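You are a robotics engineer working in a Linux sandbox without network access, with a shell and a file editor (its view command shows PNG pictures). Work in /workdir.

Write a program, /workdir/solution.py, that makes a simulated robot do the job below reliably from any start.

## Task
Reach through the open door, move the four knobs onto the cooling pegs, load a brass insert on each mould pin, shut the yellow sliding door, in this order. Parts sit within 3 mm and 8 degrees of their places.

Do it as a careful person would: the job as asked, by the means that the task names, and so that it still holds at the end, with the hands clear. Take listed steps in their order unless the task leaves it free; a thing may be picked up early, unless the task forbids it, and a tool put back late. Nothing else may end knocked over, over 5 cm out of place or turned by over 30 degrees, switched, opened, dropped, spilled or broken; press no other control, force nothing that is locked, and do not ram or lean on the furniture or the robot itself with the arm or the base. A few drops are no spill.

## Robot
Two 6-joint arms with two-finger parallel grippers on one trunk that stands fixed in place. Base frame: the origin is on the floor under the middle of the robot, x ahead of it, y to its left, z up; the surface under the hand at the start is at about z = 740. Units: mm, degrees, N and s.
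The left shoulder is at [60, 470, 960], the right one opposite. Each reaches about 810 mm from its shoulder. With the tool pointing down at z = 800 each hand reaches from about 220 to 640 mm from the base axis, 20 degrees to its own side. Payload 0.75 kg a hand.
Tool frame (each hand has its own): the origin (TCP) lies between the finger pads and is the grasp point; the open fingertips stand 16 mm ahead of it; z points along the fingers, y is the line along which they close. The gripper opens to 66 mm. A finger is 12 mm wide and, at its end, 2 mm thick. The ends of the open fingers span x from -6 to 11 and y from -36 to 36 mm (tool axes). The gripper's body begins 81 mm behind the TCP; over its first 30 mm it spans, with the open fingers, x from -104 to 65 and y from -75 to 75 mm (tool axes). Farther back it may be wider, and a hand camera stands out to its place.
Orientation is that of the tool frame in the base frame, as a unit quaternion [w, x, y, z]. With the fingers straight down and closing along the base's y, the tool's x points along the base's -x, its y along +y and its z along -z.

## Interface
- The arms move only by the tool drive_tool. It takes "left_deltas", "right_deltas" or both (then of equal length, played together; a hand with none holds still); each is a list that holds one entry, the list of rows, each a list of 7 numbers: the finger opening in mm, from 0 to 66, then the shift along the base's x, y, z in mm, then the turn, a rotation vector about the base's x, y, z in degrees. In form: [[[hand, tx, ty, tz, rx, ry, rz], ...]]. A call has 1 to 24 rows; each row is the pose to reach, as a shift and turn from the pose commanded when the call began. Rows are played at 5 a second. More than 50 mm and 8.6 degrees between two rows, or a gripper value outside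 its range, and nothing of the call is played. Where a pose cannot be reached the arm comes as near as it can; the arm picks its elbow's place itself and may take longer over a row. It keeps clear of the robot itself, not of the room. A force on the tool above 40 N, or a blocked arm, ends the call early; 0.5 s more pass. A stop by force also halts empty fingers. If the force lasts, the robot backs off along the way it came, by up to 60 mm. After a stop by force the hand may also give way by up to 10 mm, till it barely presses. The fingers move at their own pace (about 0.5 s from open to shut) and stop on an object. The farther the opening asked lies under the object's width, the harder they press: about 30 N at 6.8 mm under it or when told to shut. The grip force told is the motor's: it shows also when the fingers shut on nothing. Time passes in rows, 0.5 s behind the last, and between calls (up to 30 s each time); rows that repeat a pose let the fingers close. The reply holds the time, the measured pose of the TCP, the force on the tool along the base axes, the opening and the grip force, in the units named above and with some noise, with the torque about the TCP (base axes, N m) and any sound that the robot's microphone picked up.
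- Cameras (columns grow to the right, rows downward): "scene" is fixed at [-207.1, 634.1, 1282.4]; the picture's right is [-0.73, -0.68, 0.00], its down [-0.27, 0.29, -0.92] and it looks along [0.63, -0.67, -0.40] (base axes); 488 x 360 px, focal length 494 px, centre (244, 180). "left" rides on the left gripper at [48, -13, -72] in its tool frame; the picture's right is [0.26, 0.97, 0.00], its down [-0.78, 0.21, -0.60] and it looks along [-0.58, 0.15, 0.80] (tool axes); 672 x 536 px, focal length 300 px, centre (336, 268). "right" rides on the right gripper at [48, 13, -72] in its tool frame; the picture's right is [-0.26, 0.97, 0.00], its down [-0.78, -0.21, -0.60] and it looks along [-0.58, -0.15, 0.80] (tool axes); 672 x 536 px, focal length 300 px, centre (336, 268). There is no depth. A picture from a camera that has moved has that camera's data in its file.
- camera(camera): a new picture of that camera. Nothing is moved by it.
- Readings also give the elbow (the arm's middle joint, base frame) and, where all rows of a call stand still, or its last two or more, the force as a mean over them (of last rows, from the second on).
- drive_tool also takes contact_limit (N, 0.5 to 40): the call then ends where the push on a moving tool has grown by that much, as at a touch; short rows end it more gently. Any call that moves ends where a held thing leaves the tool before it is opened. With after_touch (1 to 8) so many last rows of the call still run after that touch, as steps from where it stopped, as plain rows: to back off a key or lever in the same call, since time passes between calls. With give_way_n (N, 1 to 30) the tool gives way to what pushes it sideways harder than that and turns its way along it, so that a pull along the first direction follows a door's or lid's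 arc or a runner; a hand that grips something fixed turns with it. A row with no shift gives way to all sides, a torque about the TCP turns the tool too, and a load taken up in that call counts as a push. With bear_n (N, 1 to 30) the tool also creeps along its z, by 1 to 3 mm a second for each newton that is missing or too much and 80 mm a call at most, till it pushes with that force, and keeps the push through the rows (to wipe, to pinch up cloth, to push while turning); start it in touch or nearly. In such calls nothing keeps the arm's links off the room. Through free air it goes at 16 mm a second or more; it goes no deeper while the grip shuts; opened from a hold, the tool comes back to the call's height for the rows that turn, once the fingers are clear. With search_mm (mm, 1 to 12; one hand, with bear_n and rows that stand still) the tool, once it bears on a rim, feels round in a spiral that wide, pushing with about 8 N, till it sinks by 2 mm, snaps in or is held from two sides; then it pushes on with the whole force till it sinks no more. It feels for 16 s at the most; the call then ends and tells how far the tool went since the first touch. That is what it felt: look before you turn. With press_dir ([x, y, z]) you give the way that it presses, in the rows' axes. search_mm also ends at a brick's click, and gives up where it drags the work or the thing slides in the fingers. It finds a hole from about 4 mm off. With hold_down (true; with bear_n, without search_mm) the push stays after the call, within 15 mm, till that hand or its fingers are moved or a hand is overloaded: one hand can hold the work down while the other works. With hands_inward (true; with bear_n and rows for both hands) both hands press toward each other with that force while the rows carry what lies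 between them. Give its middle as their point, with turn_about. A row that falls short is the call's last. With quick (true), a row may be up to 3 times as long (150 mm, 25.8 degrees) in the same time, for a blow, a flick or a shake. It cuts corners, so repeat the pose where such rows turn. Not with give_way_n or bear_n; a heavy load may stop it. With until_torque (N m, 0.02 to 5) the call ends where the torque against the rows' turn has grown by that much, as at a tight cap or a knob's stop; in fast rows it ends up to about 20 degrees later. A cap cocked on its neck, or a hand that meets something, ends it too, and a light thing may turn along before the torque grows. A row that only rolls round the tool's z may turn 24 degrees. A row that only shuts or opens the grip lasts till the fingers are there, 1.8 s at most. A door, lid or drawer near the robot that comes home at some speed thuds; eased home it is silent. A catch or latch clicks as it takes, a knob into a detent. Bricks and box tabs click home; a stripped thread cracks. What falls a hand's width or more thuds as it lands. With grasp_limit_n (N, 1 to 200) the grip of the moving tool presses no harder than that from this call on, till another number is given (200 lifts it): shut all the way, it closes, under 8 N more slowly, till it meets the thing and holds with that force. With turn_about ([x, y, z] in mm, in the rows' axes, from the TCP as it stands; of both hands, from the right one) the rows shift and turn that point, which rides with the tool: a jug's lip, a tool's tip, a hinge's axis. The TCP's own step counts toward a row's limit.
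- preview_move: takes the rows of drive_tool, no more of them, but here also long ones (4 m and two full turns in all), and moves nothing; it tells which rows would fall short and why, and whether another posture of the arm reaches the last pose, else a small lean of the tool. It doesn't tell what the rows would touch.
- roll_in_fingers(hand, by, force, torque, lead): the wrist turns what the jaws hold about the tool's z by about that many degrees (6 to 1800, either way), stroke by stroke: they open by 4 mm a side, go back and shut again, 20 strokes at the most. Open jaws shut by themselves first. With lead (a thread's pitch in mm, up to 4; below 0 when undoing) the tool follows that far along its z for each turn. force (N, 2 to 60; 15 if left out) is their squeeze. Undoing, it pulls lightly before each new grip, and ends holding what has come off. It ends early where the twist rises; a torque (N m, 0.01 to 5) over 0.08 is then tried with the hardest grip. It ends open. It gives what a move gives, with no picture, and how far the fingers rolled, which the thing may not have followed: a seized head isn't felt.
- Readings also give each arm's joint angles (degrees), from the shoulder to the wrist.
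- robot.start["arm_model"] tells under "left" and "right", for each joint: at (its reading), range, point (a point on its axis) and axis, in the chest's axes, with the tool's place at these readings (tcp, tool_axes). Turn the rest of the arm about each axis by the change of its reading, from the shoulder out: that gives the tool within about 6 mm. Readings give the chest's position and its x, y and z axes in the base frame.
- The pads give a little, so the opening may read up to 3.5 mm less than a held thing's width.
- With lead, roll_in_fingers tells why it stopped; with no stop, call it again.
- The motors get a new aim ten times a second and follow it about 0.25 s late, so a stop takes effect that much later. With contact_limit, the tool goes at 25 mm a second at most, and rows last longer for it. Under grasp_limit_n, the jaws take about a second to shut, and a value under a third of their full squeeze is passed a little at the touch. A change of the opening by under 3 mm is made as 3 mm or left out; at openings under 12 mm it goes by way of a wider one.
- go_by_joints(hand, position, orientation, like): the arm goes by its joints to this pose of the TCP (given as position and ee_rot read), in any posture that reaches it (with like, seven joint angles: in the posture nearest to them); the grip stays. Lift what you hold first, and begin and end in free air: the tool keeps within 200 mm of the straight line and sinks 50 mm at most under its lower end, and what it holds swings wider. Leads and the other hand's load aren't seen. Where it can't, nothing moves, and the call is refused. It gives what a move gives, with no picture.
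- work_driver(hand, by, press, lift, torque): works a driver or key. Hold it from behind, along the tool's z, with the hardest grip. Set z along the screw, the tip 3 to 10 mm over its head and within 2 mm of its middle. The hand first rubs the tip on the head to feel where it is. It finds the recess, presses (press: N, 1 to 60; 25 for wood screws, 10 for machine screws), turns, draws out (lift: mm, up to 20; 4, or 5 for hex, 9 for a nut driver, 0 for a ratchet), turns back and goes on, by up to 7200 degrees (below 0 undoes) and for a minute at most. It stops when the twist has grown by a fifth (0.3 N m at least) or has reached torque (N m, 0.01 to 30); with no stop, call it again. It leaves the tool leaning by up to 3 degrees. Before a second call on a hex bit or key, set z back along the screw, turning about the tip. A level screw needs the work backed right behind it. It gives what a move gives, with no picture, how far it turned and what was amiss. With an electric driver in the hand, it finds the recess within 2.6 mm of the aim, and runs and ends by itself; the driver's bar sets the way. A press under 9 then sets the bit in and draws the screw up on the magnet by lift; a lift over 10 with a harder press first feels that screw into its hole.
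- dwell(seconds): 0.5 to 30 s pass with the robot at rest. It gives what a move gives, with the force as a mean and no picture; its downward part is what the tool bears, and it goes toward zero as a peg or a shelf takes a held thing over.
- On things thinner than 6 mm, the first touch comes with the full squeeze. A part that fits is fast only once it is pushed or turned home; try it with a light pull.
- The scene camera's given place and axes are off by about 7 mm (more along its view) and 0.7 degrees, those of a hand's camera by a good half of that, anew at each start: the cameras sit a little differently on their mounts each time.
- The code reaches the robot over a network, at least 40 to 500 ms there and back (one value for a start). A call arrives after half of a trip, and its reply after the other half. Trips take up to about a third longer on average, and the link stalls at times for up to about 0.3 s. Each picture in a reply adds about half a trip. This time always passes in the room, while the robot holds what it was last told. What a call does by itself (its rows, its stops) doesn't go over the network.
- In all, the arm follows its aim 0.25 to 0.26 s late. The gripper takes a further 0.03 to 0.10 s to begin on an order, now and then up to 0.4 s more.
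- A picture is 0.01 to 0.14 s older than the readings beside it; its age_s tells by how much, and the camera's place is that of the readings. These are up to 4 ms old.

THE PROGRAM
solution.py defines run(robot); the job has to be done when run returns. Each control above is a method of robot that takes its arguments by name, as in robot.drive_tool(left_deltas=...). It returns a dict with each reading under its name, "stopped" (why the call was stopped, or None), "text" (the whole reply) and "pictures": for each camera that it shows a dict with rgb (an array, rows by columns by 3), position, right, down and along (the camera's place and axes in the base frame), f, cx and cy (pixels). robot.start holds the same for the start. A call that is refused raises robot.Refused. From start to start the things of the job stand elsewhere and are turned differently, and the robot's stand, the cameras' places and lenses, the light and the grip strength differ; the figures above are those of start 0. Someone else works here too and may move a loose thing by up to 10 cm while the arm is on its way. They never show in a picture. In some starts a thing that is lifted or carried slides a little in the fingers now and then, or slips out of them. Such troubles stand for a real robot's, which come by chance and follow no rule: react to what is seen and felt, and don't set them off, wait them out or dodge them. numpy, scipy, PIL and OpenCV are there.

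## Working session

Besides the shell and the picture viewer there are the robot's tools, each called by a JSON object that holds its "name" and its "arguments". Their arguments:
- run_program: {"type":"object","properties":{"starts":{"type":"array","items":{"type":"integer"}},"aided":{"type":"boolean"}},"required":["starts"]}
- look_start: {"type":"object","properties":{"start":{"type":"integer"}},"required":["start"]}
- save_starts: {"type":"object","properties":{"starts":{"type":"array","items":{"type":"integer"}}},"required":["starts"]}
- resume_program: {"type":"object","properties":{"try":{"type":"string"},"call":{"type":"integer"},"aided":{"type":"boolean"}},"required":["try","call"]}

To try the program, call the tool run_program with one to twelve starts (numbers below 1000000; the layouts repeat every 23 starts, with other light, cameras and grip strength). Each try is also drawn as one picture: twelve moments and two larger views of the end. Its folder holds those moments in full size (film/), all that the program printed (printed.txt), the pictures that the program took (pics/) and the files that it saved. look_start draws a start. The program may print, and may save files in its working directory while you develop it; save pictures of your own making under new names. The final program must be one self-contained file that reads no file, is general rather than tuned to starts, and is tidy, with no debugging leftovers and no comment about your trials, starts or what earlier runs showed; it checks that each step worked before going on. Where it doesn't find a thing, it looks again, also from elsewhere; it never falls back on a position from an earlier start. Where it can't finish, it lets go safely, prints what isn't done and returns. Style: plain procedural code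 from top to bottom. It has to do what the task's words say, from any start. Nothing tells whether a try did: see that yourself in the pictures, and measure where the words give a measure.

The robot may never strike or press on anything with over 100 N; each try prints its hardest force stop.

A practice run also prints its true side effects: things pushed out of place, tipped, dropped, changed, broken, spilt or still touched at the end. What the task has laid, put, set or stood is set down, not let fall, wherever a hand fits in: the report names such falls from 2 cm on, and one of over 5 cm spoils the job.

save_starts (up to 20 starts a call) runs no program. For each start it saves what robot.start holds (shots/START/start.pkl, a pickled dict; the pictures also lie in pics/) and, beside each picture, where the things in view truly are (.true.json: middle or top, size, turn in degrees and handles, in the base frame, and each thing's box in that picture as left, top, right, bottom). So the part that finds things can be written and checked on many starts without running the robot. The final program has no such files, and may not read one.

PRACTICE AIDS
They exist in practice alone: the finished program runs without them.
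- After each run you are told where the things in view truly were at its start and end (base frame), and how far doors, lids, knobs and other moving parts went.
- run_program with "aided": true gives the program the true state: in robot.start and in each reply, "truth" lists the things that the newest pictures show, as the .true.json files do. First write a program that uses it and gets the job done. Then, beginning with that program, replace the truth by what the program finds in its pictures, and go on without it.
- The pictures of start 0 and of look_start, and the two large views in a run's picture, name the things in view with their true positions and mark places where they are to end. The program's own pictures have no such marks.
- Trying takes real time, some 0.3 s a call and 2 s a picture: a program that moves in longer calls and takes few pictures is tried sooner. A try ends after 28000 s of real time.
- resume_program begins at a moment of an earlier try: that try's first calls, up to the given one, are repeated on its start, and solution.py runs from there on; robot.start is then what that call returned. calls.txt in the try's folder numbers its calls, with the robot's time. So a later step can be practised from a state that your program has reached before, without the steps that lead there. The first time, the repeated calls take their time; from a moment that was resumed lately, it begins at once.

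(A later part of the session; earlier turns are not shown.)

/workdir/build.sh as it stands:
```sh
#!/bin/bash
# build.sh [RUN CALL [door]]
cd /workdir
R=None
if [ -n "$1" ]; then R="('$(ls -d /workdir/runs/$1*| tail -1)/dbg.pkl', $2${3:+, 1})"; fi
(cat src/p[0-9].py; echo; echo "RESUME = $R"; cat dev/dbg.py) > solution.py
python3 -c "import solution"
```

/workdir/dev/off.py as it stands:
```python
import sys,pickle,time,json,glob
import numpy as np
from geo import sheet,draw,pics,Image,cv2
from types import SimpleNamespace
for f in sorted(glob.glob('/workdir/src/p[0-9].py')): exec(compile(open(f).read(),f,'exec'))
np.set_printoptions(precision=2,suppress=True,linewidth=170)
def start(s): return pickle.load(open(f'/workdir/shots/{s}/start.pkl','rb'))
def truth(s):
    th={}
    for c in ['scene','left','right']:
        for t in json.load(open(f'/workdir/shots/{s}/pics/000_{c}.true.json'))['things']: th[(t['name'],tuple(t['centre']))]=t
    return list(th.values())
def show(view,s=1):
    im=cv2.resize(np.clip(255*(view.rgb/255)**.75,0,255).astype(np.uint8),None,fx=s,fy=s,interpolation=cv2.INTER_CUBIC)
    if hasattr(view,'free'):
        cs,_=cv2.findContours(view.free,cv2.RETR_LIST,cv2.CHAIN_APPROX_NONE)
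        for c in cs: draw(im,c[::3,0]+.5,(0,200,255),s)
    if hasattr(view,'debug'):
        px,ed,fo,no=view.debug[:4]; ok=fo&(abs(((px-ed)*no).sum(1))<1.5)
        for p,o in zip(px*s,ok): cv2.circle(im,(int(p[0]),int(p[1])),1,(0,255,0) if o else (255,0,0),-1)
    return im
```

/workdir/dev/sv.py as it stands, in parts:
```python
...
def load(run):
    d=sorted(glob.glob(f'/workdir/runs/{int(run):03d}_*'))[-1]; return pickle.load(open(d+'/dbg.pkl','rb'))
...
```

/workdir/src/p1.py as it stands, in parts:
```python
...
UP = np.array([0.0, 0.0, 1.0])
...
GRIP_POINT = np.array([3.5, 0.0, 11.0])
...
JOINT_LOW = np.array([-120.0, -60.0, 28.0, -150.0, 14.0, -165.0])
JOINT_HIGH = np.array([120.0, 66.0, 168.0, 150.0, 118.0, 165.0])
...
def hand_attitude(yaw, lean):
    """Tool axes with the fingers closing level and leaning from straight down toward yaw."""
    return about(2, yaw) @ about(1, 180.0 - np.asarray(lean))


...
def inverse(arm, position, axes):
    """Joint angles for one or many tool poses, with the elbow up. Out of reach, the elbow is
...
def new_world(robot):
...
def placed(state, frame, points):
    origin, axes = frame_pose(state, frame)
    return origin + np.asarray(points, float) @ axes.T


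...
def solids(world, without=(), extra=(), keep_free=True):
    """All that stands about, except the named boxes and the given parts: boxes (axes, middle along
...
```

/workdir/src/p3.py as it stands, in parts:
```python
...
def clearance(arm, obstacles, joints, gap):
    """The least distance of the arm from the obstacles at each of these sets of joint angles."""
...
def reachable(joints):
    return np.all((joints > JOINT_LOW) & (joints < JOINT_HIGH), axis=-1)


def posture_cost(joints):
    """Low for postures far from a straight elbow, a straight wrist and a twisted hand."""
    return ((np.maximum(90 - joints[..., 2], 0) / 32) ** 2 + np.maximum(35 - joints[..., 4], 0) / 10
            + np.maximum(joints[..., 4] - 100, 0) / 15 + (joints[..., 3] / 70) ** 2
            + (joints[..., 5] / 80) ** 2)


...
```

View /workdir/runs/013_start6/film.png

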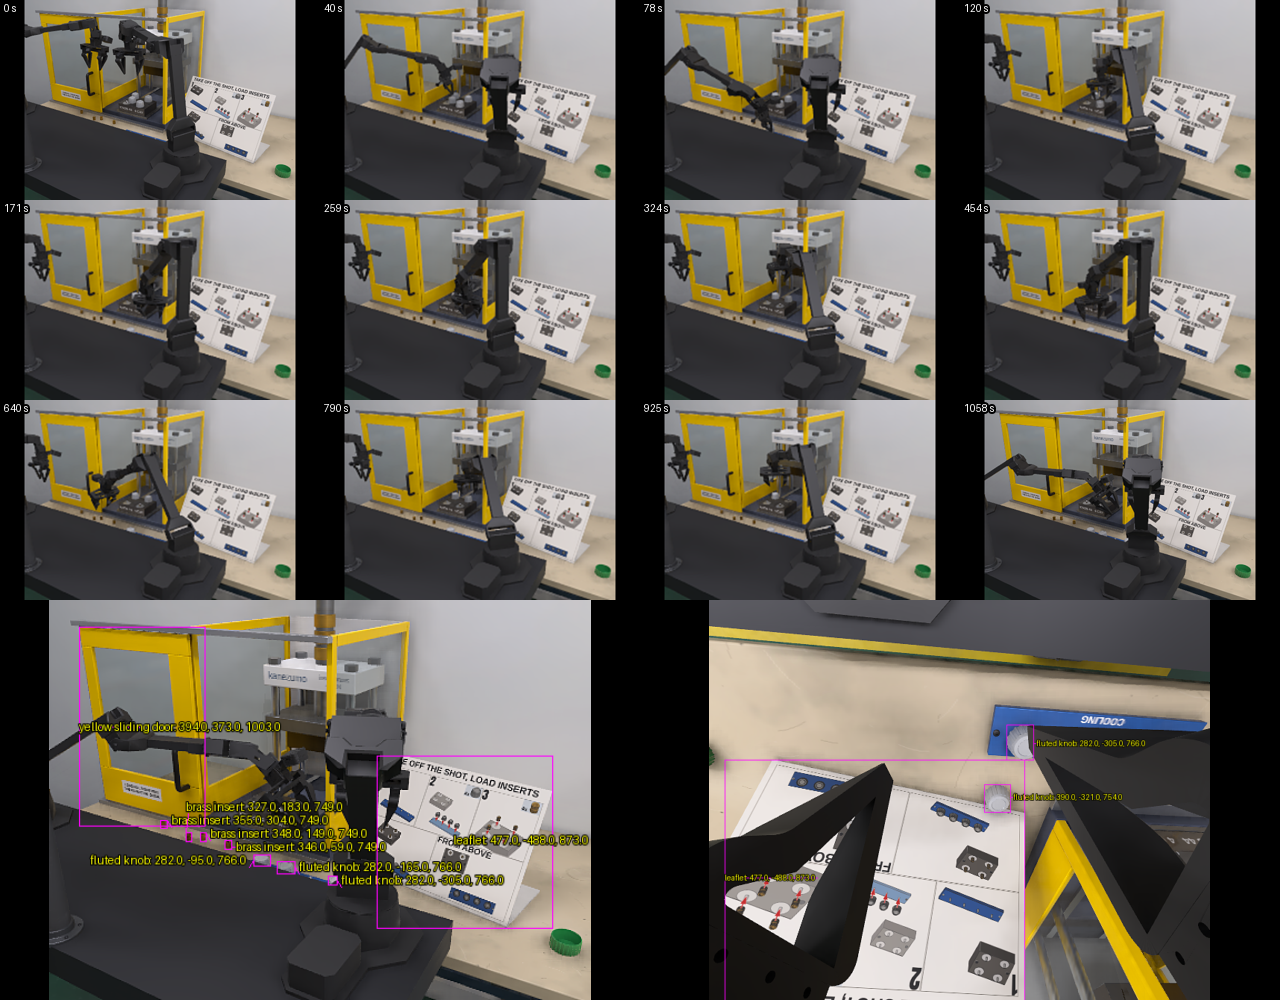

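```bash
cd /workdir; for r in runs/0{06,07,08,09,10,11,12}_start*; do echo == $r; grep -E "job|gap|held thing|slipped|held \[" $r/printed.txt | cut -c1-200 | sed -E 's/view [0-9]+ (left|right) [0-9/ ]+K[0-9] I[0-9]//' | head -70; done
```

```text
== runs/006_start1
== runs/006_start4
== runs/006_start6
== runs/007_start6
== runs/008_start6
== runs/009_start6
== runs/010_start6
[0] job left knob [452.1  10.2 849. ] [0. 0. 1.] ('cooling', (-193.0, -85.0, 752.0))
[10] gap 40.8 [ 3.4 -0.5 12.1]
[12]  held [ 3.  -0.1 12.1] -13.8 0.0 score 0.08 shown 0.77
[15]  held [ 2.9 -0.2 12.1] -13.8 0.1 score 0.06 shown 0.75
[17]  held [ 2.9 -0.2 12.1] -13.7 0.1 score 0.03 shown 0.75
[25]  held [ 2.8 -0.1 12.2] -13.7 0.1 score 0.02 shown 0.75
[39]  held [ 2.9  0.2 12.2] -13.7 -0.0 score 0.10 shown 0.75
[51]  held [ 2.9  0.5 12.2] -13.7 -0.2 score 0.10 shown 0.75
== runs/011_start6
[0] job left knob [452.1  10.2 849. ] [0. 0. 1.] ('cooling', (-193.0, -85.0, 752.0))
[11] gap 41.5 [3.7 0.1 7.4]
[13]  held [3.7 0.5 7.3] -14.9 0.0 score 0.55 shown 0.77 ERR [ 1.1 -1.5 -0.2] tilt 1 1
[16]  held [3.6 0.8 7.6] -15.2 0.0 score 0.35 shown 0.80 ERR [ 0.5 -1.2 -0.5] tilt 1 1
[18]  held [3.7 0.9 7.7] -15.3 -0.0 score 0.38 shown 0.80 ERR [ 0.4 -1.2 -0.1] tilt 0 1
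[30] job left knob [511.3  27.  849. ] [-0. -0.  1.] ('cooling', (-193.0, -155.0, 752.0))
[40] gap 39.8 [2.1 0.6 9.6]
[42]  held [ 1.5 -0.2  9.2] -29.7 0.0 score 0.58 shown 0.77 ERR [ 1.  -1.5  0.2] tilt 1 0
[45]  held [1.6 0.1 9.2] -29.8 -0.1 score 0.12 shown 0.73 ERR [-0.7 -0.3  0.8] tilt 1 4
[47]  held [2.1 0.1 8.9] -29.2 -0.1 score 0.31 shown 0.75 ERR [-0.9 -0.5  0.9] tilt 1 4
[64] job right knob [510.3 -59.8 849.2] [-0.  0.  1.] ('cooling', (-193.0, -225.0, 752.0))
[74] job right knob [426.7 -58.8 849. ] [-0. -0.  1.] ('cooling', (-193.0, -155.0, 752.0))
[79] job right knob [425.7 -51.1 849. ] [ 0. -0.  1.] ('cooling', (-193.0, -155.0, 752.0))
[97] gap 42.0 [ 3.3  1.6 10.2]
[99]  held [3.7 0.1 5.2] -31.7 -0.1 score 0.38 shown 0.78 ERR [-3.4  2.   5.1] tilt 28 1
[103]  held [4.  0.1 5.5] -32.4 -0.0 score 0.24 shown 0.77 ERR [-6.8  1.4  8. ] tilt 2 29
[105]  held [ 3.9 -0.2  5.5] -32.6 0.2 score 0.22 shown 0.78 ERR [-2.7  3.6  4.5] tilt 1 0
[135]  held [4.  0.  5.3] -32.7 0.2 score 0.05 shown 0.73 ERR [  0.7  -3.1 -12.1] tilt 1 4
[137]  held [3.9 0.3 5.5] -32.4 0.1 score 0.04 shown 0.73 ERR [  1.4  -3.7 -12.4] tilt 1 3
[161]  held [-9.   0.5 -0.8] -15.0 0.1 score 0.17 shown 0.70 ERR [  3.3 -10.8  -0.5] tilt 16 5
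== runs/012_start6
[4] job left knob [451.6  11.6 849. ] [-0. -0.  1.] ('cooling', (-193.0, -85.0, 752.0))
[18] gap 41.3 [ 3.5 -0.3  8.7]
[20]  held [4.2 0.5 8.9] -14.6 0.0 score 0.63 shown 0.80 ERR [ 1.4 -1.   0.4] tilt 1 1
[23]  held [4.1 0.2 9. ] -15.1 0.1 score 0.58 shown 0.78 ERR [ 0.1 -1.5 -0.5] tilt 1 1
[25]  held [4.1 0.1 9. ] -15.4 0.1 score 0.60 shown 0.77 ERR [ 0.1 -1.1  0. ] tilt 0 2
[36] job left knob [512.8  28.  849. ] [-0. -0.  1.] ('cooling', (-193.0, -155.0, 752.0))
[46] gap 39.8 [0.7 0.5 9. ]
[48]  held [ 0.2 -0.2  9.2] -29.7 -0.0 score 0.61 shown 0.73 ERR [ 0.5 -1.8  0.5] tilt 1 0
[51]  held [ 0.8 -0.   9.7] -29.3 0.0 score 0.43 shown 0.75 ERR [-0.9 -1.2  0.3] tilt 2 6
[53]  held [0.8 0.  9.8] -28.8 0.1 score 0.63 shown 0.75 ERR [-0.5 -1.3  0.6] tilt 0 3
[76] job right knob [426.9 -58.2 849. ] [-0. -0.  1.] ('cooling', (-193.0, -225.0, 752.0))
[89] gap 40.8 [4.3 1.3 7.7]
[91]  held [ 4.5 -0.5  7. ] -9.4 0.1 score 0.69 shown 0.78 ERR [ 0.2 -0.1  0.6] tilt 0 0
[94]  held [ 4.9 -0.3  6.6] -9.7 0.0 score 0.66 shown 0.78 ERR [-1.5  0.8  0.9] tilt 0 1
[96]  held [ 5.  -0.3  6.4] -9.8 -0.0 score 0.68 shown 0.77 ERR [-1.6  0.5  0.4] tilt 0 1
[108] job right knob [511.9 -57.7 849.2] [-0.  0.  1.] ('cooling', (-193.0, -295.0, 752.0))
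[117] gap 41.5 [2.1 0.5 7.4]
[119]  held [ 1.6 -0.2  6.7] -18.9 0.1 score 0.50 shown 0.77 ERR [-0.5 -0.9  0.3] tilt 1 1
[123]  held [ 1.5 -0.4  6.3] -19.0 0.3 score 0.44 shown 0.77 ERR [-0.9 -1.3 -0.2] tilt 2 2
[125]  held [ 1.7 -0.2  6.4] -19.5 0.4 score 0.67 shown 0.77 ERR [-0.9 -1.3  0.1] tilt 0 1
[142] job right insert [341.4  55.5 749. ] [-0. -0.  1.] ('mould', (-42.2, -43.6, 835.0))
[153] gap 14.5 [ 5.3  1.1 13.9]
[154]    stopped in row 8 (right hand): the held thing left the tool; the commanded pose is now the measured one
Setback: the insert slipped out of the fingers.
[156] job right insert [343.7 146.5 749. ] [ 0. -0.  1.] ('mould', (-42.2, 43.6, 835.0))
[167] gap 13.9 [ 5.   0.5 13.5]
[169]  held [ 4.5 -0.4 13.8] -28.4 0.1 score 0.90 shown 0.52 ERR [ 0.6 -0.  -0.5] tilt 1 180
[172]  held [ 2.9 -0.8 18.2] -33.4 0.0 score 0.79 shown 0.53 ERR [ 2.1  4.1 -4.3] tilt 4 180
[174]  held [ 3.  -0.9 18. ] -32.8 0.0 score 0.86 shown 0.53 ERR [ 2.3  4.  -3.8] tilt 1 176
[191] job left insert [323.5 180.  749. ] [ 0. -0.  1.] ('mould', (-42.2, -43.6, 835.0))
[206] gap 14.6 [ 3.7 -1.1 15.9]
[208]  held [ 3.3  0.2 16.3] -22.2 -0.1 score 0.93 shown 0.53 ERR [ 0.7  0.2 -0.5] tilt 3 2
[211]  held [ 3.3  0.2 16.6] -22.5 -0.1 score 1.42 shown 0.53 ERR [-0.2 -1.3 -0.9] tilt 1 2
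[213]  held [ 3.1  0.2 17. ] -22.5 -0.2 score 1.38 shown 0.55 ERR [-0.2 -1.2 -0.8] tilt 0 2
[223] job left insert [351.9 302.7 749. ] [-0. -0.  1.] ('mould', (42.2, -43.6, 835.0))
[225] job left insert [351.9 302.7 749. ] [-0. -0.  1.] ('mould', (42.2, -43.6, 835.0))
[227] job left insert [351.9 302.7 749. ] [-0. -0.  1.] ('mould', (42.2, -43.6, 835.0))
[229] job left insert [351.9 302.7 749. ] [-0. -0.  1.] ('machine', (-130.0, 100, 740.0))
[231] job left insert [351.9 302.7 749. ] [-0. -0.  1.] ('mould', (42.2, 43.6, 835.0))
[233] job left insert [351.9 302.7 749. ] [-0. -0.  1.] ('machine', (-130.0, 50, 740.0))
[244] gap 14.5 [ 3.4 -1.3 15.9]
[246]  held [ 3.   0.2 15.9] 23.1 0.0 score 0.68 shown 0.52 ERR [-0.2 -0.7 -0.8] tilt 1 1
[252]  held [ 3.1  0.2 15.8] 23.8 -0.1 score 0.81 shown 0.53 ERR [-0.1 -1.1 -2. ] tilt 1 1
[254]  held [ 3.   0.1 15.7] 24.1 -0.2 score 0.97 shown 0.50 ERR [-0.3 -1.2 -2. ] tilt 0 2
[268] job right insert [334.1  37.5 743.5] [-0. -0.  1.] ('mould', (42.2, -43.6, 835.0))
[276] job right insert [356.1  17.9 749. ] [-0. -0.  1.] ('mould', (42.2, -43.6, 835.0))
[287] gap 14.6 [ 3.9  1.  15.6]
[289]  held [ 3.8 -0.3 15.8] -17.9 0.2 score 1.33 shown 0.53 ERR [ 0.4  0.1 -1.1] tilt 0 1
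[292]  held [ 3.7 -0.4 16.1] -17.7 0.5 score 1.41 shown 0.53 ERR [ 0.6 -0.7 -1.2] tilt 0 1
[294]  held [ 3.7 -0.4 16.2] -17.7 0.6 score 1.20 shown 0.53 ERR [-0.1 -0.8 -1.4] tilt 0 1
[312] job left insert [357.5 152.1 749. ] [ 0. -0.  1.] ('mould', (42.2, 43.6, 835.0))
[326] gap 15.0 [ 3.4 -0.8 15.7]
[328]  held [ 2.9  0.2 16. ] -34.4 0.3 score 1.32 shown 0.55 ERR [1.2 0.4 0.1] tilt 2 1
[331]  held [ 4.4  0.3 20.1] -35.5 0.3 score 1.23 shown 0.58 ERR [ 1.6 -0.4 -0.9] tilt 2 2
[333]  held [ 4.3  0.3 20.3] -35.4 0.3 score 1.29 shown 0.58 ERR [ 1.7 -0.3 -1. ] tilt 0 0
[371] handle gap 15.8
[383] handle gap 15.8
[395] handle gap 15.8
[407] handle gap 15.8
[419] handle gap 15.8
[431] handle gap 15.8
[443] handle gap 15.8
[455] handle gap 15.8
```

```bash
cd /workdir; sed -n 1,30p runs/013_start6/calls.txt | cut -c1-250; sed -n 68,80p runs/013_start6/calls.txt | cut -c1-250; ls runs/013_start6 runs/013_start6/film; cat runs/013_start6/printed.txt | sed -n 55,130p | cut -c1-170
```

```text
1 2.4 s drive_tool
2 4.9 s drive_tool
3 5.1 s camera
4 5.3 s camera
5 15.3 s drive_tool
6 18.8 s drive_tool
7 22.2 s drive_tool
8 26.3 s drive_tool
9 26.5 s camera
10 28.9 s drive_tool
11 30.4 s drive_tool
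12 31.9 s drive_tool
13 33.4 s drive_tool
14 33.5 s camera
15 35.2 s drive_tool
16 36.7 s drive_tool
17 39.8 s drive_tool
18 40.4 s drive_tool
19 41.9 s drive_tool
20 43.8 s drive_tool
21 44.0 s camera
22 46.9 s drive_tool
23 48.6 s drive_tool
24 48.8 s camera
25 51.1 s drive_tool
26 52.8 s drive_tool
27 54.3 s drive_tool
28 55.5 s drive_tool
29 56.8 s drive_tool
30 58.1 s drive_tool
68 130.0 s drive_tool
69 130.2 s camera
70 131.9 s drive_tool
71 133.4 s drive_tool
72 135.7 s drive_tool
73 135.8 s camera
74 141.2 s drive_tool
75 142.7 s drive_tool
76 144.2 s drive_tool
77 146.7 s drive_tool
78 146.9 s camera
79 151.9 s drive_tool
80 152.1 s camera
runs/013_start6:
calls.txt
dbg.pkl
film
film.png
pics
printed.txt
solution.py

runs/013_start6/film:
00_0s.png
01_40s.png
02_78s.png
03_120s.png
04_171s.png
05_259s.png
06_324s.png
07_454s.png
08_640s.png
09_790s.png
10_925s.png
11_1058s.png
[115] view 29 right 49/118 23/25 28/28 0/0 0/0 K3 I4
[118] view 30 right 204/289 112/131 8/8 26/26 97/125 K3 I4
[120] view 31 right 150/209 0/0 95/95 0/0 0/0 K3 I4
[123] view 32 right 133/178 14/15 0/0 0/0 0/0 K3 I4
[125] view 33 right 142/170 98/98 0/0 0/0 70/70 K3 I4
[128] view 34 right 193/291 150/173 101/111 130/142 138/162 K3 I4
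[130] view 35 right 80/111 23/24 0/0 74/80 159/189 K3 I4
[133] view 36 right 27/37 0/0 0/0 124/132 94/94 K3 I4
[137] view 37 right 26/132 0/0 58/66 0/0 0/0 K3 I4
Setback: the picture does not match the machine.
[143] view 38 right 179/230 174/204 0/0 26/32 0/0 K3 I4
[145] view 39 right 124/159 165/174 0/0 30/59 15/23 K3 I4
[147] view 40 right 59/116 19/23 28/28 0/0 0/0 K3 I4
[149] view 41 right 196/271 161/169 19/19 85/122 0/0 K3 I4
[152] view 42 right 71/109 6/10 96/96 0/0 0/0 K3 I4
[156] view 43 right 66/132 14/19 0/0 0/0 0/0 K3 I4
[158] view 44 right 84/110 52/53 0/0 2/3 23/34 K3 I4
[161] view 45 right 157/240 223/245 106/140 10/10 39/39 K3 I4
[163] view 46 right 79/113 26/27 0/0 85/91 158/189 K3 I4
[166] view 47 right 19/36 0/0 0/0 142/148 105/116 K3 I4
[170] view 48 right 25/133 0/0 59/67 0/0 0/0 K3 I4
Setback: the picture does not match the machine.
[175] view 49 right 153/245 158/180 0/0 0/0 0/0 K3 I4
[177] view 50 right 147/202 176/187 0/0 0/0 47/47 K3 I4
[179] view 51 right 54/118 21/22 27/27 0/0 0/0 K3 I4
[182] view 52 right 147/212 77/84 5/5 97/119 153/180 K3 I4
[186] view 53 right 72/111 3/9 94/96 0/0 0/0 K3 I4
[189] view 54 right 131/178 16/18 0/0 0/0 0/0 K3 I4
[191] view 55 right 86/111 56/58 0/0 1/1 23/34 K3 I4
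[194] view 56 right 191/294 140/167 99/110 126/141 139/162 K3 I4
[199] view 57 left 163/242 40/45 0/0 107/107 57/63 K3 I4
[201] view 58 left 145/193 52/69 125/160 112/113 11/11 K3 I4
[205] view 59 right 27/129 0/0 57/65 0/0 0/0 K3 I4
Setback: the picture does not match the machine.
[210] view 60 right 155/247 157/183 0/0 0/0 0/0 K3 I4
[212] view 61 right 125/159 174/183 0/0 22/58 15/21 K3 I4
[214] view 62 right 63/116 22/23 28/28 0/0 0/0 K3 I4
[216] view 63 right 203/267 157/162 24/24 91/101 0/0 K3 I4
[218] view 64 right 117/152 52/52 104/104 0/0 0/0 K3 I4
[221] view 65 right 80/135 13/17 0/0 0/0 0/0 K3 I4
[223] view 66 right 87/125 77/81 0/0 1/1 40/58 K3 I4
[226] view 67 right 180/285 217/243 137/138 7/7 48/48 K3 I4
[229] view 68 right 38/82 11/11 0/0 75/115 152/169 K3 I4
[232] view 69 right 30/41 0/0 0/0 127/134 95/96 K3 I4
[236] view 70 right 6/51 0/0 20/20 0/0 0/0 K3 I4
Setback: the picture does not match the machine.
[241] view 71 right 154/243 168/174 0/0 0/0 0/0 K3 I4
[243] view 72 right 150/203 175/186 0/0 0/0 43/43 K3 I4
[245] view 73 right 54/113 20/22 28/28 0/0 0/0 K3 I4
[248] view 74 right 148/212 78/85 6/6 97/119 154/180 K3 I4
[251] view 75 right 115/258 140/146 93/93 3/3 0/0 K3 I4
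[254] view 76 right 133/180 16/17 0/0 0/0 0/0 K3 I4
[256] view 77 right 85/118 75/79 0/0 0/0 50/65 K3 I4
[258] view 78 right 80/145 16/17 49/74 143/152 132/151 K3 I4
[260] view 79 right 46/74 19/20 0/0 95/107 158/187 K3 I4
[263] view 80 right 30/41 0/0 0/0 130/136 94/96 K3 I4
[267] view 81 right 8/61 0/0 23/24 0/0 0/0 K3 I4
Setback: the picture does not match the machine.
[273] view 82 right 174/227 174/202 0/0 29/36 0/0 K3 I4
[275] view 83 right 125/158 161/168 0/0 29/57 16/23 K3 I4
[277] view 84 right 98/100 165/178 64/64 124/152 22/31 K3 I4
[279] view 85 right 153/221 92/103 8/8 80/98 153/179 K3 I4
[281] view 86 right 97/171 80/103 82/82 101/152 31/31 K3 I4
[283] view 87 right 74/136 15/19 0/0 0/0 0/0 K3 I4
[285] view 88 right 142/172 97/100 0/0 0/0 71/71 K3 I4
[288] view 89 right 135/214 65/84 79/101 139/152 137/158 K3 I4
[292] view 90 left 140/201 88/105 154/168 54/75 21/21 K3 I4
[294] view 91 left 202/277 204/241 15/16 150/152 17/17 K3 I4
[298] view 92 right 0/1 0/0 11/11 0/0 0/0 K3 I4
[301] view 93 left 46/69 92/155 0/0 101/111 69/81 K3 I4
[304] view 94 left 0/0 0/0 0/0 0/0 84/85 K3 I4
Setback: not all knobs were found.
[306] job right knob [513.7 -56.  849.1] [-0. -0.  1.] ('cooling', (-193.0, -225.0, 752.0))
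Setback: the right arm finds no free path.
[309] job right knob [513.7 -56.  849.1] [-0. -0.  1.] ('cooling', (-193.0, -295.0, 752.0))
[313] view 95 right 69/94 78/81 0/0 0/0 0/0 K3 I4
```

```bash
cd /workdir; ./build.sh; cat >> solution.py <<'E'
move_parts = lambda w, k: None
E
```

```text
(no output)
```

{"name": "run_program", "arguments": {"starts": [4,22], "aided": true}}

```text
start 4: the program ran to its end; ended at 109 s after 51 calls; force stops 1, the hardest at 40 N; side effects: none; picture: runs/014_start4/film.png
truly, at the start (base frame, mm): fluted knob middle [509.0, -71.0, 849.0], turned -94.0 degrees; brass insert middle [406.0, 36.0, 749.0], turned 45.0 degrees; fluted knob middle [483.0, -153.0, 849.0], turned -90.0 degrees; brass insert middle [388.0, -146.0, 749.0], turned 57.0 degrees; fluted knob middle [567.0, -66.0, 849.0], turned -90.0 degrees; brass insert middle [308.0, 83.0, 761.0], turned -49.0 degrees; fluted knob middle [567.0, -153.0, 849.0], turned -90.0 degrees; brass insert middle [305.0, 216.0, 749.0], turned -94.0 degrees; yellow sliding door middle [444.0, 273.0, 1003.0], slid to 395.0 (shut 0.0, open 395.0)
truly, at the end (base frame, mm): fluted knob middle [509.0, -71.0, 849.0], turned -94.0 degrees; brass insert middle [406.0, 36.0, 749.0], turned 45.0 degrees; fluted knob middle [483.0, -153.0, 849.0], turned -90.0 degrees; brass insert middle [388.0, -146.0, 749.0], turned 57.0 degrees; fluted knob middle [567.0, -66.0, 849.0], turned -90.0 degrees; brass insert middle [308.0, 83.0, 761.0], turned -49.0 degrees; fluted knob middle [567.0, -153.0, 849.0], turned -90.0 degrees; brass insert middle [305.0, 216.0, 749.0], turned -94.0 degrees; yellow sliding door middle [444.0, -122.0, 1003.0], slid to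 -0.0 (shut 0.0, open 395.0); leaflet middle [582.0, -578.0, 873.0], turned -101.0 degrees
truly, parts that move: yellow sliding door slides from 0 (shut) to 395 (open) mm: 395 at the start, -0 to 395 on the way, -0 at the end
[4] view 0 left 162/224 46/88 83/97 152/152 93/131 K0 I1
[4] view 1 right 263/364 134/175 184/184 149/152 60/60 K1 I1
[4] view 2 left 26/54 74/122 0/0 136/138 153/163 K2 I2
[4] view 3 right 180/246 190/240 181/184 0/0 0/0 K3 I2
[4] door right [ 0.9  0.2 -0.5] 419.9 394.9
[10] view 4 right 54/76 106/131 0/0 0/0 89/89 K3 I2
[15] handle gap 15.9
[16] slide 110.0 -110.2 285.2 [ 5.6 12.  -2.9] 15.9
[17] slide 110.0 -111.3 173.9 [  6.5  10.2 -11.9] 15.9
[18] slide 110.0 -110.0 63.9 [ 15.9  16.8 -22.4] 15.9
[19] slide 38.9 -34.0 29.9 [ 19.6  19.9 -25.4] 15.9
[20]    stopped in row 6 (right hand): the force on the tool passed its limit at 40 N (the readings are from after the stop); the commanded pose is now the measured one
Setback: the right arm was stopped: stopped in row 6 (right hand): the force on the tool passed its limit at 40 N (the readings are from after the stop); the commanded pose is now the measured one.
[25] door right [ 0.6 -0.1 -0.8] 54.9 29.9
[28] view 5 right 62/131 0/0 8/8 0/0 88/92 K3 I2
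[33] handle gap 15.9
[34] slide 5.0 -1.9 20.5 [6.5 6.3 1.1] 15.9
[35] slide 5.0 -2.6 17.9 [ 6.5  6.  -0.4] 15.9
[36] slide 5.0 -5.5 12.4 [ 5.7  5.  -0.2] 15.9
[37] slide 5.0 -3.8 8.7 [5.5 4.4 0.7] 15.9
[38] slide 5.0 -4.8 3.8 [ 5.3  3.9 -0.4] 15.9
[39]    heard: click
[39] slide 5.0 -4.5 -0.7 [6.1 6.3 0.8] 15.9
[40] slide 5.0 -0.1 -0.8 [ 9.8  9.5 -0.1] 15.9
[41] slide 5.0 0.1 -0.7 [5.5 8.  9. ] 15.9
[42] slide 5.0 -0.1 -0.8 [7.1 9.8 5.1] 15.9
[43] slide 5.0 0.0 -0.8 [12.3 14.4  5.7] 15.9
[49] view 6 right 65/71 0/0 45/46 0/0 88/88 K3 I2
[49] door seen True -0.6
Done.
real 42 cpu 11

start 22: the program ran to its end; ended at 2 s after 1 calls; force stops 0; side effects: none; picture: runs/014_start22/film.png
truly, at the start (base frame, mm): fluted knob middle [455.0, 110.0, 849.0], turned -78.0 degrees; brass insert middle [354.0, 375.0, 749.0], turned 13.0 degrees; fluted knob middle [433.0, 46.0, 849.0], turned -90.0 degrees; brass insert middle [387.0, 187.0, 763.0], turned -45.0 degrees; fluted knob middle [517.0, 133.0, 849.0], turned -90.0 degrees; brass insert middle [276.0, 409.0, 749.0], turned -69.0 degrees; fluted knob middle [517.0, 46.0, 849.0], turned -90.0 degrees; brass insert middle [394.0, 78.0, 763.0], turned -52.0 degrees; yellow sliding door middle [394.0, 473.0, 1003.0], slid to 395.0 (shut 0.0, open 395.0); leaflet middle [496.0, -392.0, 873.0], turned -78.0 degrees
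truly, at the end (base frame, mm): fluted knob middle [455.0, 110.0, 849.0], turned -78.0 degrees; brass insert middle [354.0, 375.0, 749.0], turned 13.0 degrees; fluted knob middle [433.0, 46.0, 849.0], turned -90.0 degrees; brass insert middle [387.0, 187.0, 763.0], turned -45.0 degrees; fluted knob middle [517.0, 133.0, 849.0], turned -90.0 degrees; brass insert middle [276.0, 409.0, 749.0], turned -69.0 degrees; fluted knob middle [517.0, 46.0, 849.0], turned -90.0 degrees; brass insert middle [394.0, 78.0, 763.0], turned -52.0 degrees; yellow sliding door middle [394.0, 473.0, 1003.0], slid to 395.0 (shut 0.0, open 395.0); leaflet middle [496.0, -392.0, 873.0], turned -78.0 degrees
truly, parts that move: yellow sliding door slides from 0 (shut) to 395 (open) mm: 395 at the start, 395 to 395 on the way, 395 at the end
[1]    head pan, tilt: [8.0, 39.1] | stopped in row 7 (left hand): the arm was blocked; the commanded pose is now the measured one
Traceback (most recent call last):
  File "solution.py", line 1846, in run
    _run(Counting(robot))
    ~~~~^^^^^^^^^^^^^^^^^
  File "solution.py", line 1776, in run
    find_machine(world)
    ~~~~~~~~~~~~^^^^^^^
  File "solution.py", line 1424, in find_machine
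    go(world, arm, inverse(arm, position, hand_attitude(-arm.side * yaw, lean)))
    ~~^^^^^^^^^^^^^^^^^^^^^^^^^^^^^^^^^^^^^^^^^^^^^^^^^^^^^^^^^^^^^^^^^^^^^^^^^^
  File "solution.py", line 1163, in go
    follow(world, arm, np.outer(np.cumsum(steps) / steps.sum(), change))
    ~~~~~~^^^^^^^^^^^^^^^^^^^^^^^^^^^^^^^^^^^^^^^^^^^^^^^^^^^^^^^^^^^^^^
  File "solution.py", line 1154, in follow
    raise Setback(f"the {arm.name} arm was stopped: {stopped}")
<run_path>.Setback: the left arm was stopped: stopped in row 7 (left hand): the arm was blocked; the commanded pose is now the measured one

real 1 cpu 0
```

View /workdir/runs/014_start22/film.png

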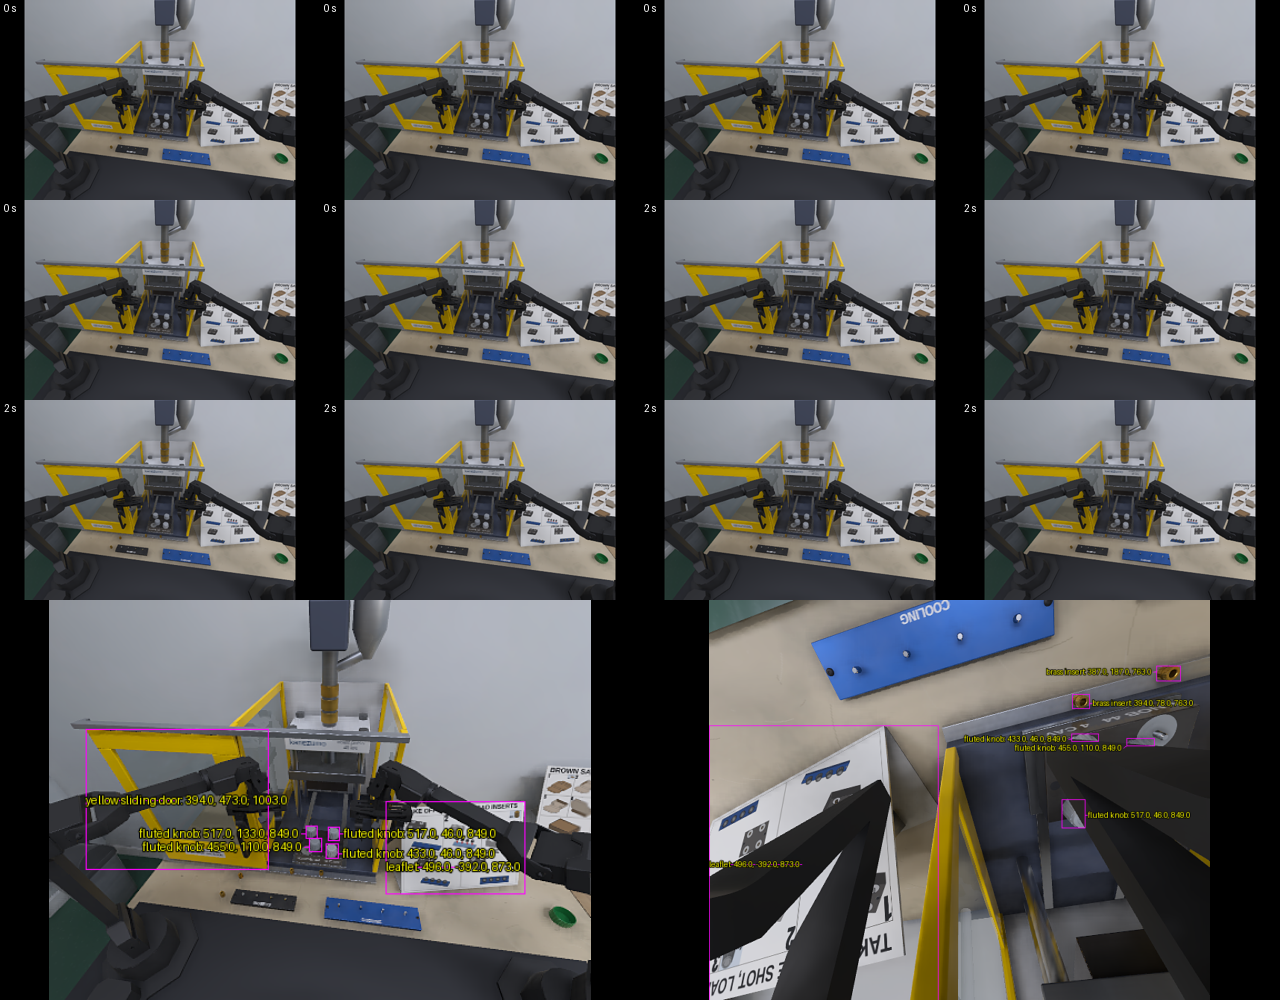

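```bash
cd /workdir/dev; cat > t28.py <<'E'
from off import *
JOINT_LOW[3]=-168; JOINT_HIGH[3]=168; JOINT_LOW[5]=-168; JOINT_HIGH[5]=168; JOINT_LOW[4]=12; JOINT_HIGH[2]=172
w=new_world(SimpleNamespace(start=start(0))); arm=w.arms[0]
yaws=np.arange(-180,180,7.5); leans=np.arange(-50,61,5.)
for mach in [(475,-110),(475,-10),(475,90),(525,-110)]:
    w.state[24:26]=mach; ob=solids(w); print('==',mach)
    for x in (-100,-107,-120,-135,-160):
        row=[]
        for y in (150,185,205,235,260,290,320):
            p=placed(w.state,'machine',(x,y,750.2)); A=hand_attitude(yaws[:,None],leans); P=p-A@GRIP_POINT
            js=np.array([inverse(arm,P+r*UP,A) for r in (4,18,46)]); good=reachable(js).all(0)
            room=np.full(good.shape,-9.); room[good]=np.min([clearance(arm,ob,j[good],34) for j in js],0)
            c=np.where(room>2.5,posture_cost(js[0])*.3+(np.maximum(7-room,0)/1.5)**2+((leans-12)/25)**2,np.inf)
            i,k=np.unravel_index(c.argmin(),c.shape)
            row.append('   --none--             ' if not np.isfinite(c[i,k]) else '%4d/%3d r%d q%4d%3d%5d|'%(yaws[i],leans[k],min(room[i,k],9),*js[0,i,k,3:]))
        print(x,' '.join(row))
E
python3 t28.py; cd ..; python3 - <<'E'
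import json,glob
for s in range(40):
    th={}
    for c in ['scene','left','right']:
        for t in json.load(open(f'/workdir/shots/{s}/pics/000_{c}.true.json'))['things']: th[(t['name'],tuple(t['centre']))]=t
    for t in th.values():
        if 45<t.get('tilt',0)<135: print(s,t)
E
```

```text
== (475, -110)
-100    --none--                 --none--                 --none--                 --none--                 --none--                 --none--                 --none--             
-107    7/ 25 r6 q -32 48   91|    7/ 45 r5 q -64 49  124|    --none--                 --none--               172/-45 r4 q -98 35  -34|   -7/ 45 r5 q-105 35  150|    0/ 45 r6 q-100 37  151|
-120    7/ 15 r7 q -18 50   79|   22/ 40 r6 q -48 59  121|   45/ 45 r6 q -41 77  131|   67/ 55 r5 q -37100  140|  157/-30 r6 q -78 15  -72|    0/ 40 r6 q -85 34  138|   15/ 40 r6 q -72 40  138|
-135    0/ 15 r7 q -18 47   73|    0/ 30 r6 q -46 38  102|   30/ 45 r6 q -49 66  130|   -7/ 50 r6 q -95 42  148|  157/-25 r7 q -54 16  -96|    7/ 35 r6 q -67 35  128|   15/ 30 r6 q -57 34  123|
-160    0/ 10 r7 q -11 48   70|    0/ 20 r6 q -29 39   86|    0/ 35 r5 q -58 39  118|    0/ 40 r5 q -71 39  132|    0/ 40 r5 q -76 38  136|   22/ 20 r6 q -33 37  108| -127/  0 r7 q   0 37  -81|
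== (475, -10)
-100    --none--                 --none--                 --none--                 --none--                 --none--                 --none--                 --none--             
-107    7/ 25 r6 q -40 35   97|    7/ 45 r5 q -81 42  141|    --none--                 --none--               172/-45 r4 q-125 37  -13| -180/-45 r6 q-120 39  -12|    7/ 45 r5 q-114 39  166|
-120  -90/  0 r7 q   0 47  -41|   45/ 40 r6 q -43 62  135|   60/ 45 r6 q -39 74  143|   67/ 55 r5 q -40 83  148|  172/-35 r6 q-111 24  -29|    0/ 40 r6 q-114 32  160|   15/ 40 r6 q -97 35  156|
-135  -90/  5 r8 q   5 40  -45|   15/ 30 r6 q -52 37  119|   75/ 40 r6 q -28 77  147|    0/ 50 r5 q-105 45  163|  165/-25 r5 q -87 12  -64|    7/ 35 r6 q -93 29  147|   15/ 30 r6 q -82 26  138|
-160    0/ 10 r7 q -14 35   67|    0/ 20 r6 q -38 27   91|    0/ 35 r5 q -79 31  136|    0/ 40 r5 q -94 35  152|    0/ 40 r5 q-101 34  158|   22/ 20 r6 q -45 26  112|   60/ 10 r7 q -18 32  114|
== (475, 90)
-100    --none--                 --none--                 --none--                 --none--                 --none--                 --none--                 --none--             
-107    7/ 25 r6 q -55 24  105|    7/ 45 r5 q-104 39  160|    --none--                 --none--               172/-45 r4 q-155 45    0| -180/-45 r6 q-150 46    1| -180/-35 r7 q-158 28   -4|
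-120  -90/  0 r7 q   0 38  -51| -105/-25 r6 q -26 54  -39|   75/ 45 r6 q -37 69  150|   67/ 55 r5 q -48 71  155|  135/-35 r7 q 133 27   12|  142/-30 r6 q 132 20   18|  142/-30 r6 q 122 21   20|
-135  -75/  0 r7 q   0 37  -35|   22/ 30 r6 q -63 32  131|   75/ 40 r6 q -35 64  150| -135/-40 r6 q -60 46  -28|  127/-30 r7 q 114 22   24|  -45/ 30 r6 q 119 21 -157|  -52/ 30 r6 q  95 25 -150|
-160    0/  0 r8 q   0 34   41|    0/ 20 r6 q -56 17   99|    0/ 35 r5 q-110 28  159|    --none--              -157/-10 r3 q -24 19 -102|   22/ 20 r6 q -68 17  119|   60/ 10 r7 q -24 24  102|
== (525, -110)
-100    --none--                 --none--                 --none--                 --none--                 --none--                 --none--                 --none--             
-107    7/ 25 r6 q -30 50   83|    7/ 45 r5 q -64 47  118|    --none--                 --none--               172/-45 r4 q -99 32  -40|   -7/ 45 r5 q-107 31  144|    0/ 45 r6 q-102 34  145|
-120    7/ 15 r7 q -16 54   72|   15/ 40 r6 q -52 52  113|   45/ 45 r6 q -43 78  125|  127/-45 r3 q 159 22   11|  157/-30 r6 q -65 14  -91|    0/ 40 r6 q -85 31  130|   15/ 40 r6 q -73 38  131|
-135    0/ 15 r7 q -16 50   66|    0/ 30 r6 q -44 38   93|   30/ 45 r6 q -50 65  125|   -7/ 50 r6 q -99 39  144| -172/-30 r7 q -51 34  -73|    7/ 35 r6 q -66 33  120|   15/ 30 r6 q -56 33  114|
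-160    0/ 10 r7 q -10 52   63|    0/ 20 r6 q -26 40   78|    0/ 35 r5 q -58 37  110| -180/-30 r6 q -53 32  -74| -172/-15 r6 q -22 36 -102|   22/ 20 r6 q -31 38  100|  -45/ 15 r7 q   4 19   -8|
0 {'name': 'brass insert', 'centre': [363.0, 145.0, 747.0], 'size': [16.0, 16.0, 18.0], 'yaw': -91.0, 'tilt': 90, 'foot_top_z': [737.0, 758.0], 'box': [560, 100, 578, 119]}
2 {'name': 'brass insert', 'centre': [358.0, 244.0, 747.0], 'size': [16.0, 16.0, 18.0], 'yaw': 89.0, 'tilt': 90, 'foot_top_z': [737.0, 758.0], 'box': [642, 0, 671, 30]}
5 {'name': 'brass insert', 'centre': [363.0, -13.0, 747.0], 'size': [16.0, 16.0, 18.0], 'yaw': -90.0, 'tilt': 90, 'foot_top_z': [737.0, 758.0], 'box': [485, 104, 498, 122]}
12 {'name': 'brass insert', 'centre': [352.0, 160.0, 747.0], 'size': [16.0, 16.0, 18.0], 'yaw': 90.0, 'tilt': 90, 'foot_top_z': [737.0, 758.0], 'box': [613, 37, 638, 63]}
17 {'name': 'brass insert', 'centre': [301.0, -32.0, 747.0], 'size': [16.0, 16.0, 18.0], 'yaw': -6.0, 'tilt': 90, 'foot_top_z': [737.0, 758.0], 'box': [436, 53, 459, 75]}
23 {'name': 'brass insert', 'centre': [363.0, 145.0, 747.0], 'size': [16.0, 16.0, 18.0], 'yaw': -91.0, 'tilt': 90, 'foot_top_z': [737.0, 758.0], 'box': [627, 40, 655, 68]}
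25 {'name': 'brass insert', 'centre': [358.0, 244.0, 747.0], 'size': [16.0, 16.0, 18.0], 'yaw': 89.0, 'tilt': 90, 'foot_top_z': [737.0, 758.0], 'box': [580, 87, 598, 107]}
28 {'name': 'brass insert', 'centre': [363.0, -13.0, 747.0], 'size': [16.0, 16.0, 18.0], 'yaw': -90.0, 'tilt': 90, 'foot_top_z': [737.0, 758.0], 'box': [489, 96, 506, 118]}
35 {'name': 'brass insert', 'centre': [352.0, 160.0, 747.0], 'size': [16.0, 16.0, 18.0], 'yaw': 90.0, 'tilt': 90, 'foot_top_z': [737.0, 758.0], 'box': [526, 103, 543, 123]}
```

```bash
cd /workdir/dev; python3 sv.py 13 37 29 110 70 | grep -v "   T " | cut -c1-200
```

```text
37 call 137 right gap 66.0 state [ 1.1 -0.   0.2 -3.7  1.1 -1.5 -0.9 -0.8 -5.5 -0.4 -0.3  0.2] [472.  -11.7  -0.1  -0.3  -0.6  -0.   -0.2  -0.6   0.   -0.1   0.1   0.1  -0.7  -0.9  -0.1]
29 call 115 right gap 66.0 state [ 1.   0.3  0.2 -4.1  0.9 -1.4 -1.  -1.  -5.4 -0.4 -0.3  0.2] [471.8 -11.9  -0.2  -0.2  -0.8  -0.   -0.4  -0.2   0.   -0.6   0.3   0.1  -0.8  -0.9  -0.1]
     find knob [ 386.9 -323.7  754. ] -> [ 388.3 -324.4  754. ] [-0.0, -0.0, 1.0] 0.48 0.87
     find insert [ 615.8 -356.4  749. ] -> [ 617.3 -352.5  747.8] [1.0, -0.01, 0.0] 0.46 0.42
     find insert [ 627.8 -356.4  749. ] -> [ 621.9 -352.6  747.7] [1.0, -0.0, 0.0] 0.47 0.43
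     find insert [ 606.8 -356.3  749. ] -> [ 612.3 -352.4  747.7] [1.0, -0.01, 0.0] 0.46 0.43
     find insert [ 669.8 -353.5  749. ] -> [ 675.8 -352.5  747.8] [1.0, 0.0, 0.0] 0.63 0.43
     find insert [ 636.8 -356.4  749. ] -> [ 636.4 -352.5  747.8] [1.0, -0.0, 0.0] 0.59 0.43
110 call 385 right gap 65.8 state [ 1.   0.1  0.1 -3.4  1.2 -1.9 -1.2 -0.1 -5.6 -0.2 -0.2  0.5] [471.8 -12.   -0.1  -0.2  -0.4   0.1  -0.5  -0.3   0.   -0.4  -0.    0.   -0.8  -1.2  -0.2]
     check knob [ 277.7 -307.1  767.4] -> [ 278.8 -306.9  767.4] [0.03, 0.06, 1.0] 0.71 1.00
     find knob [ 387.1 -323.8  754. ] -> [ 386.6 -324.1  754. ] [-0.0, -0.0, 1.0] 0.62 0.73
70 call 236 right gap 66.0 state [ 1.1 -0.   0.3 -3.6  1.  -1.7 -1.  -0.5 -5.7 -0.3 -0.2  0.4] [471.3 -11.4  -0.1  -0.   -0.7   0.1   0.   -0.9   0.   -0.   -0.1   0.1  -1.1  -1.5  -0.2]
```

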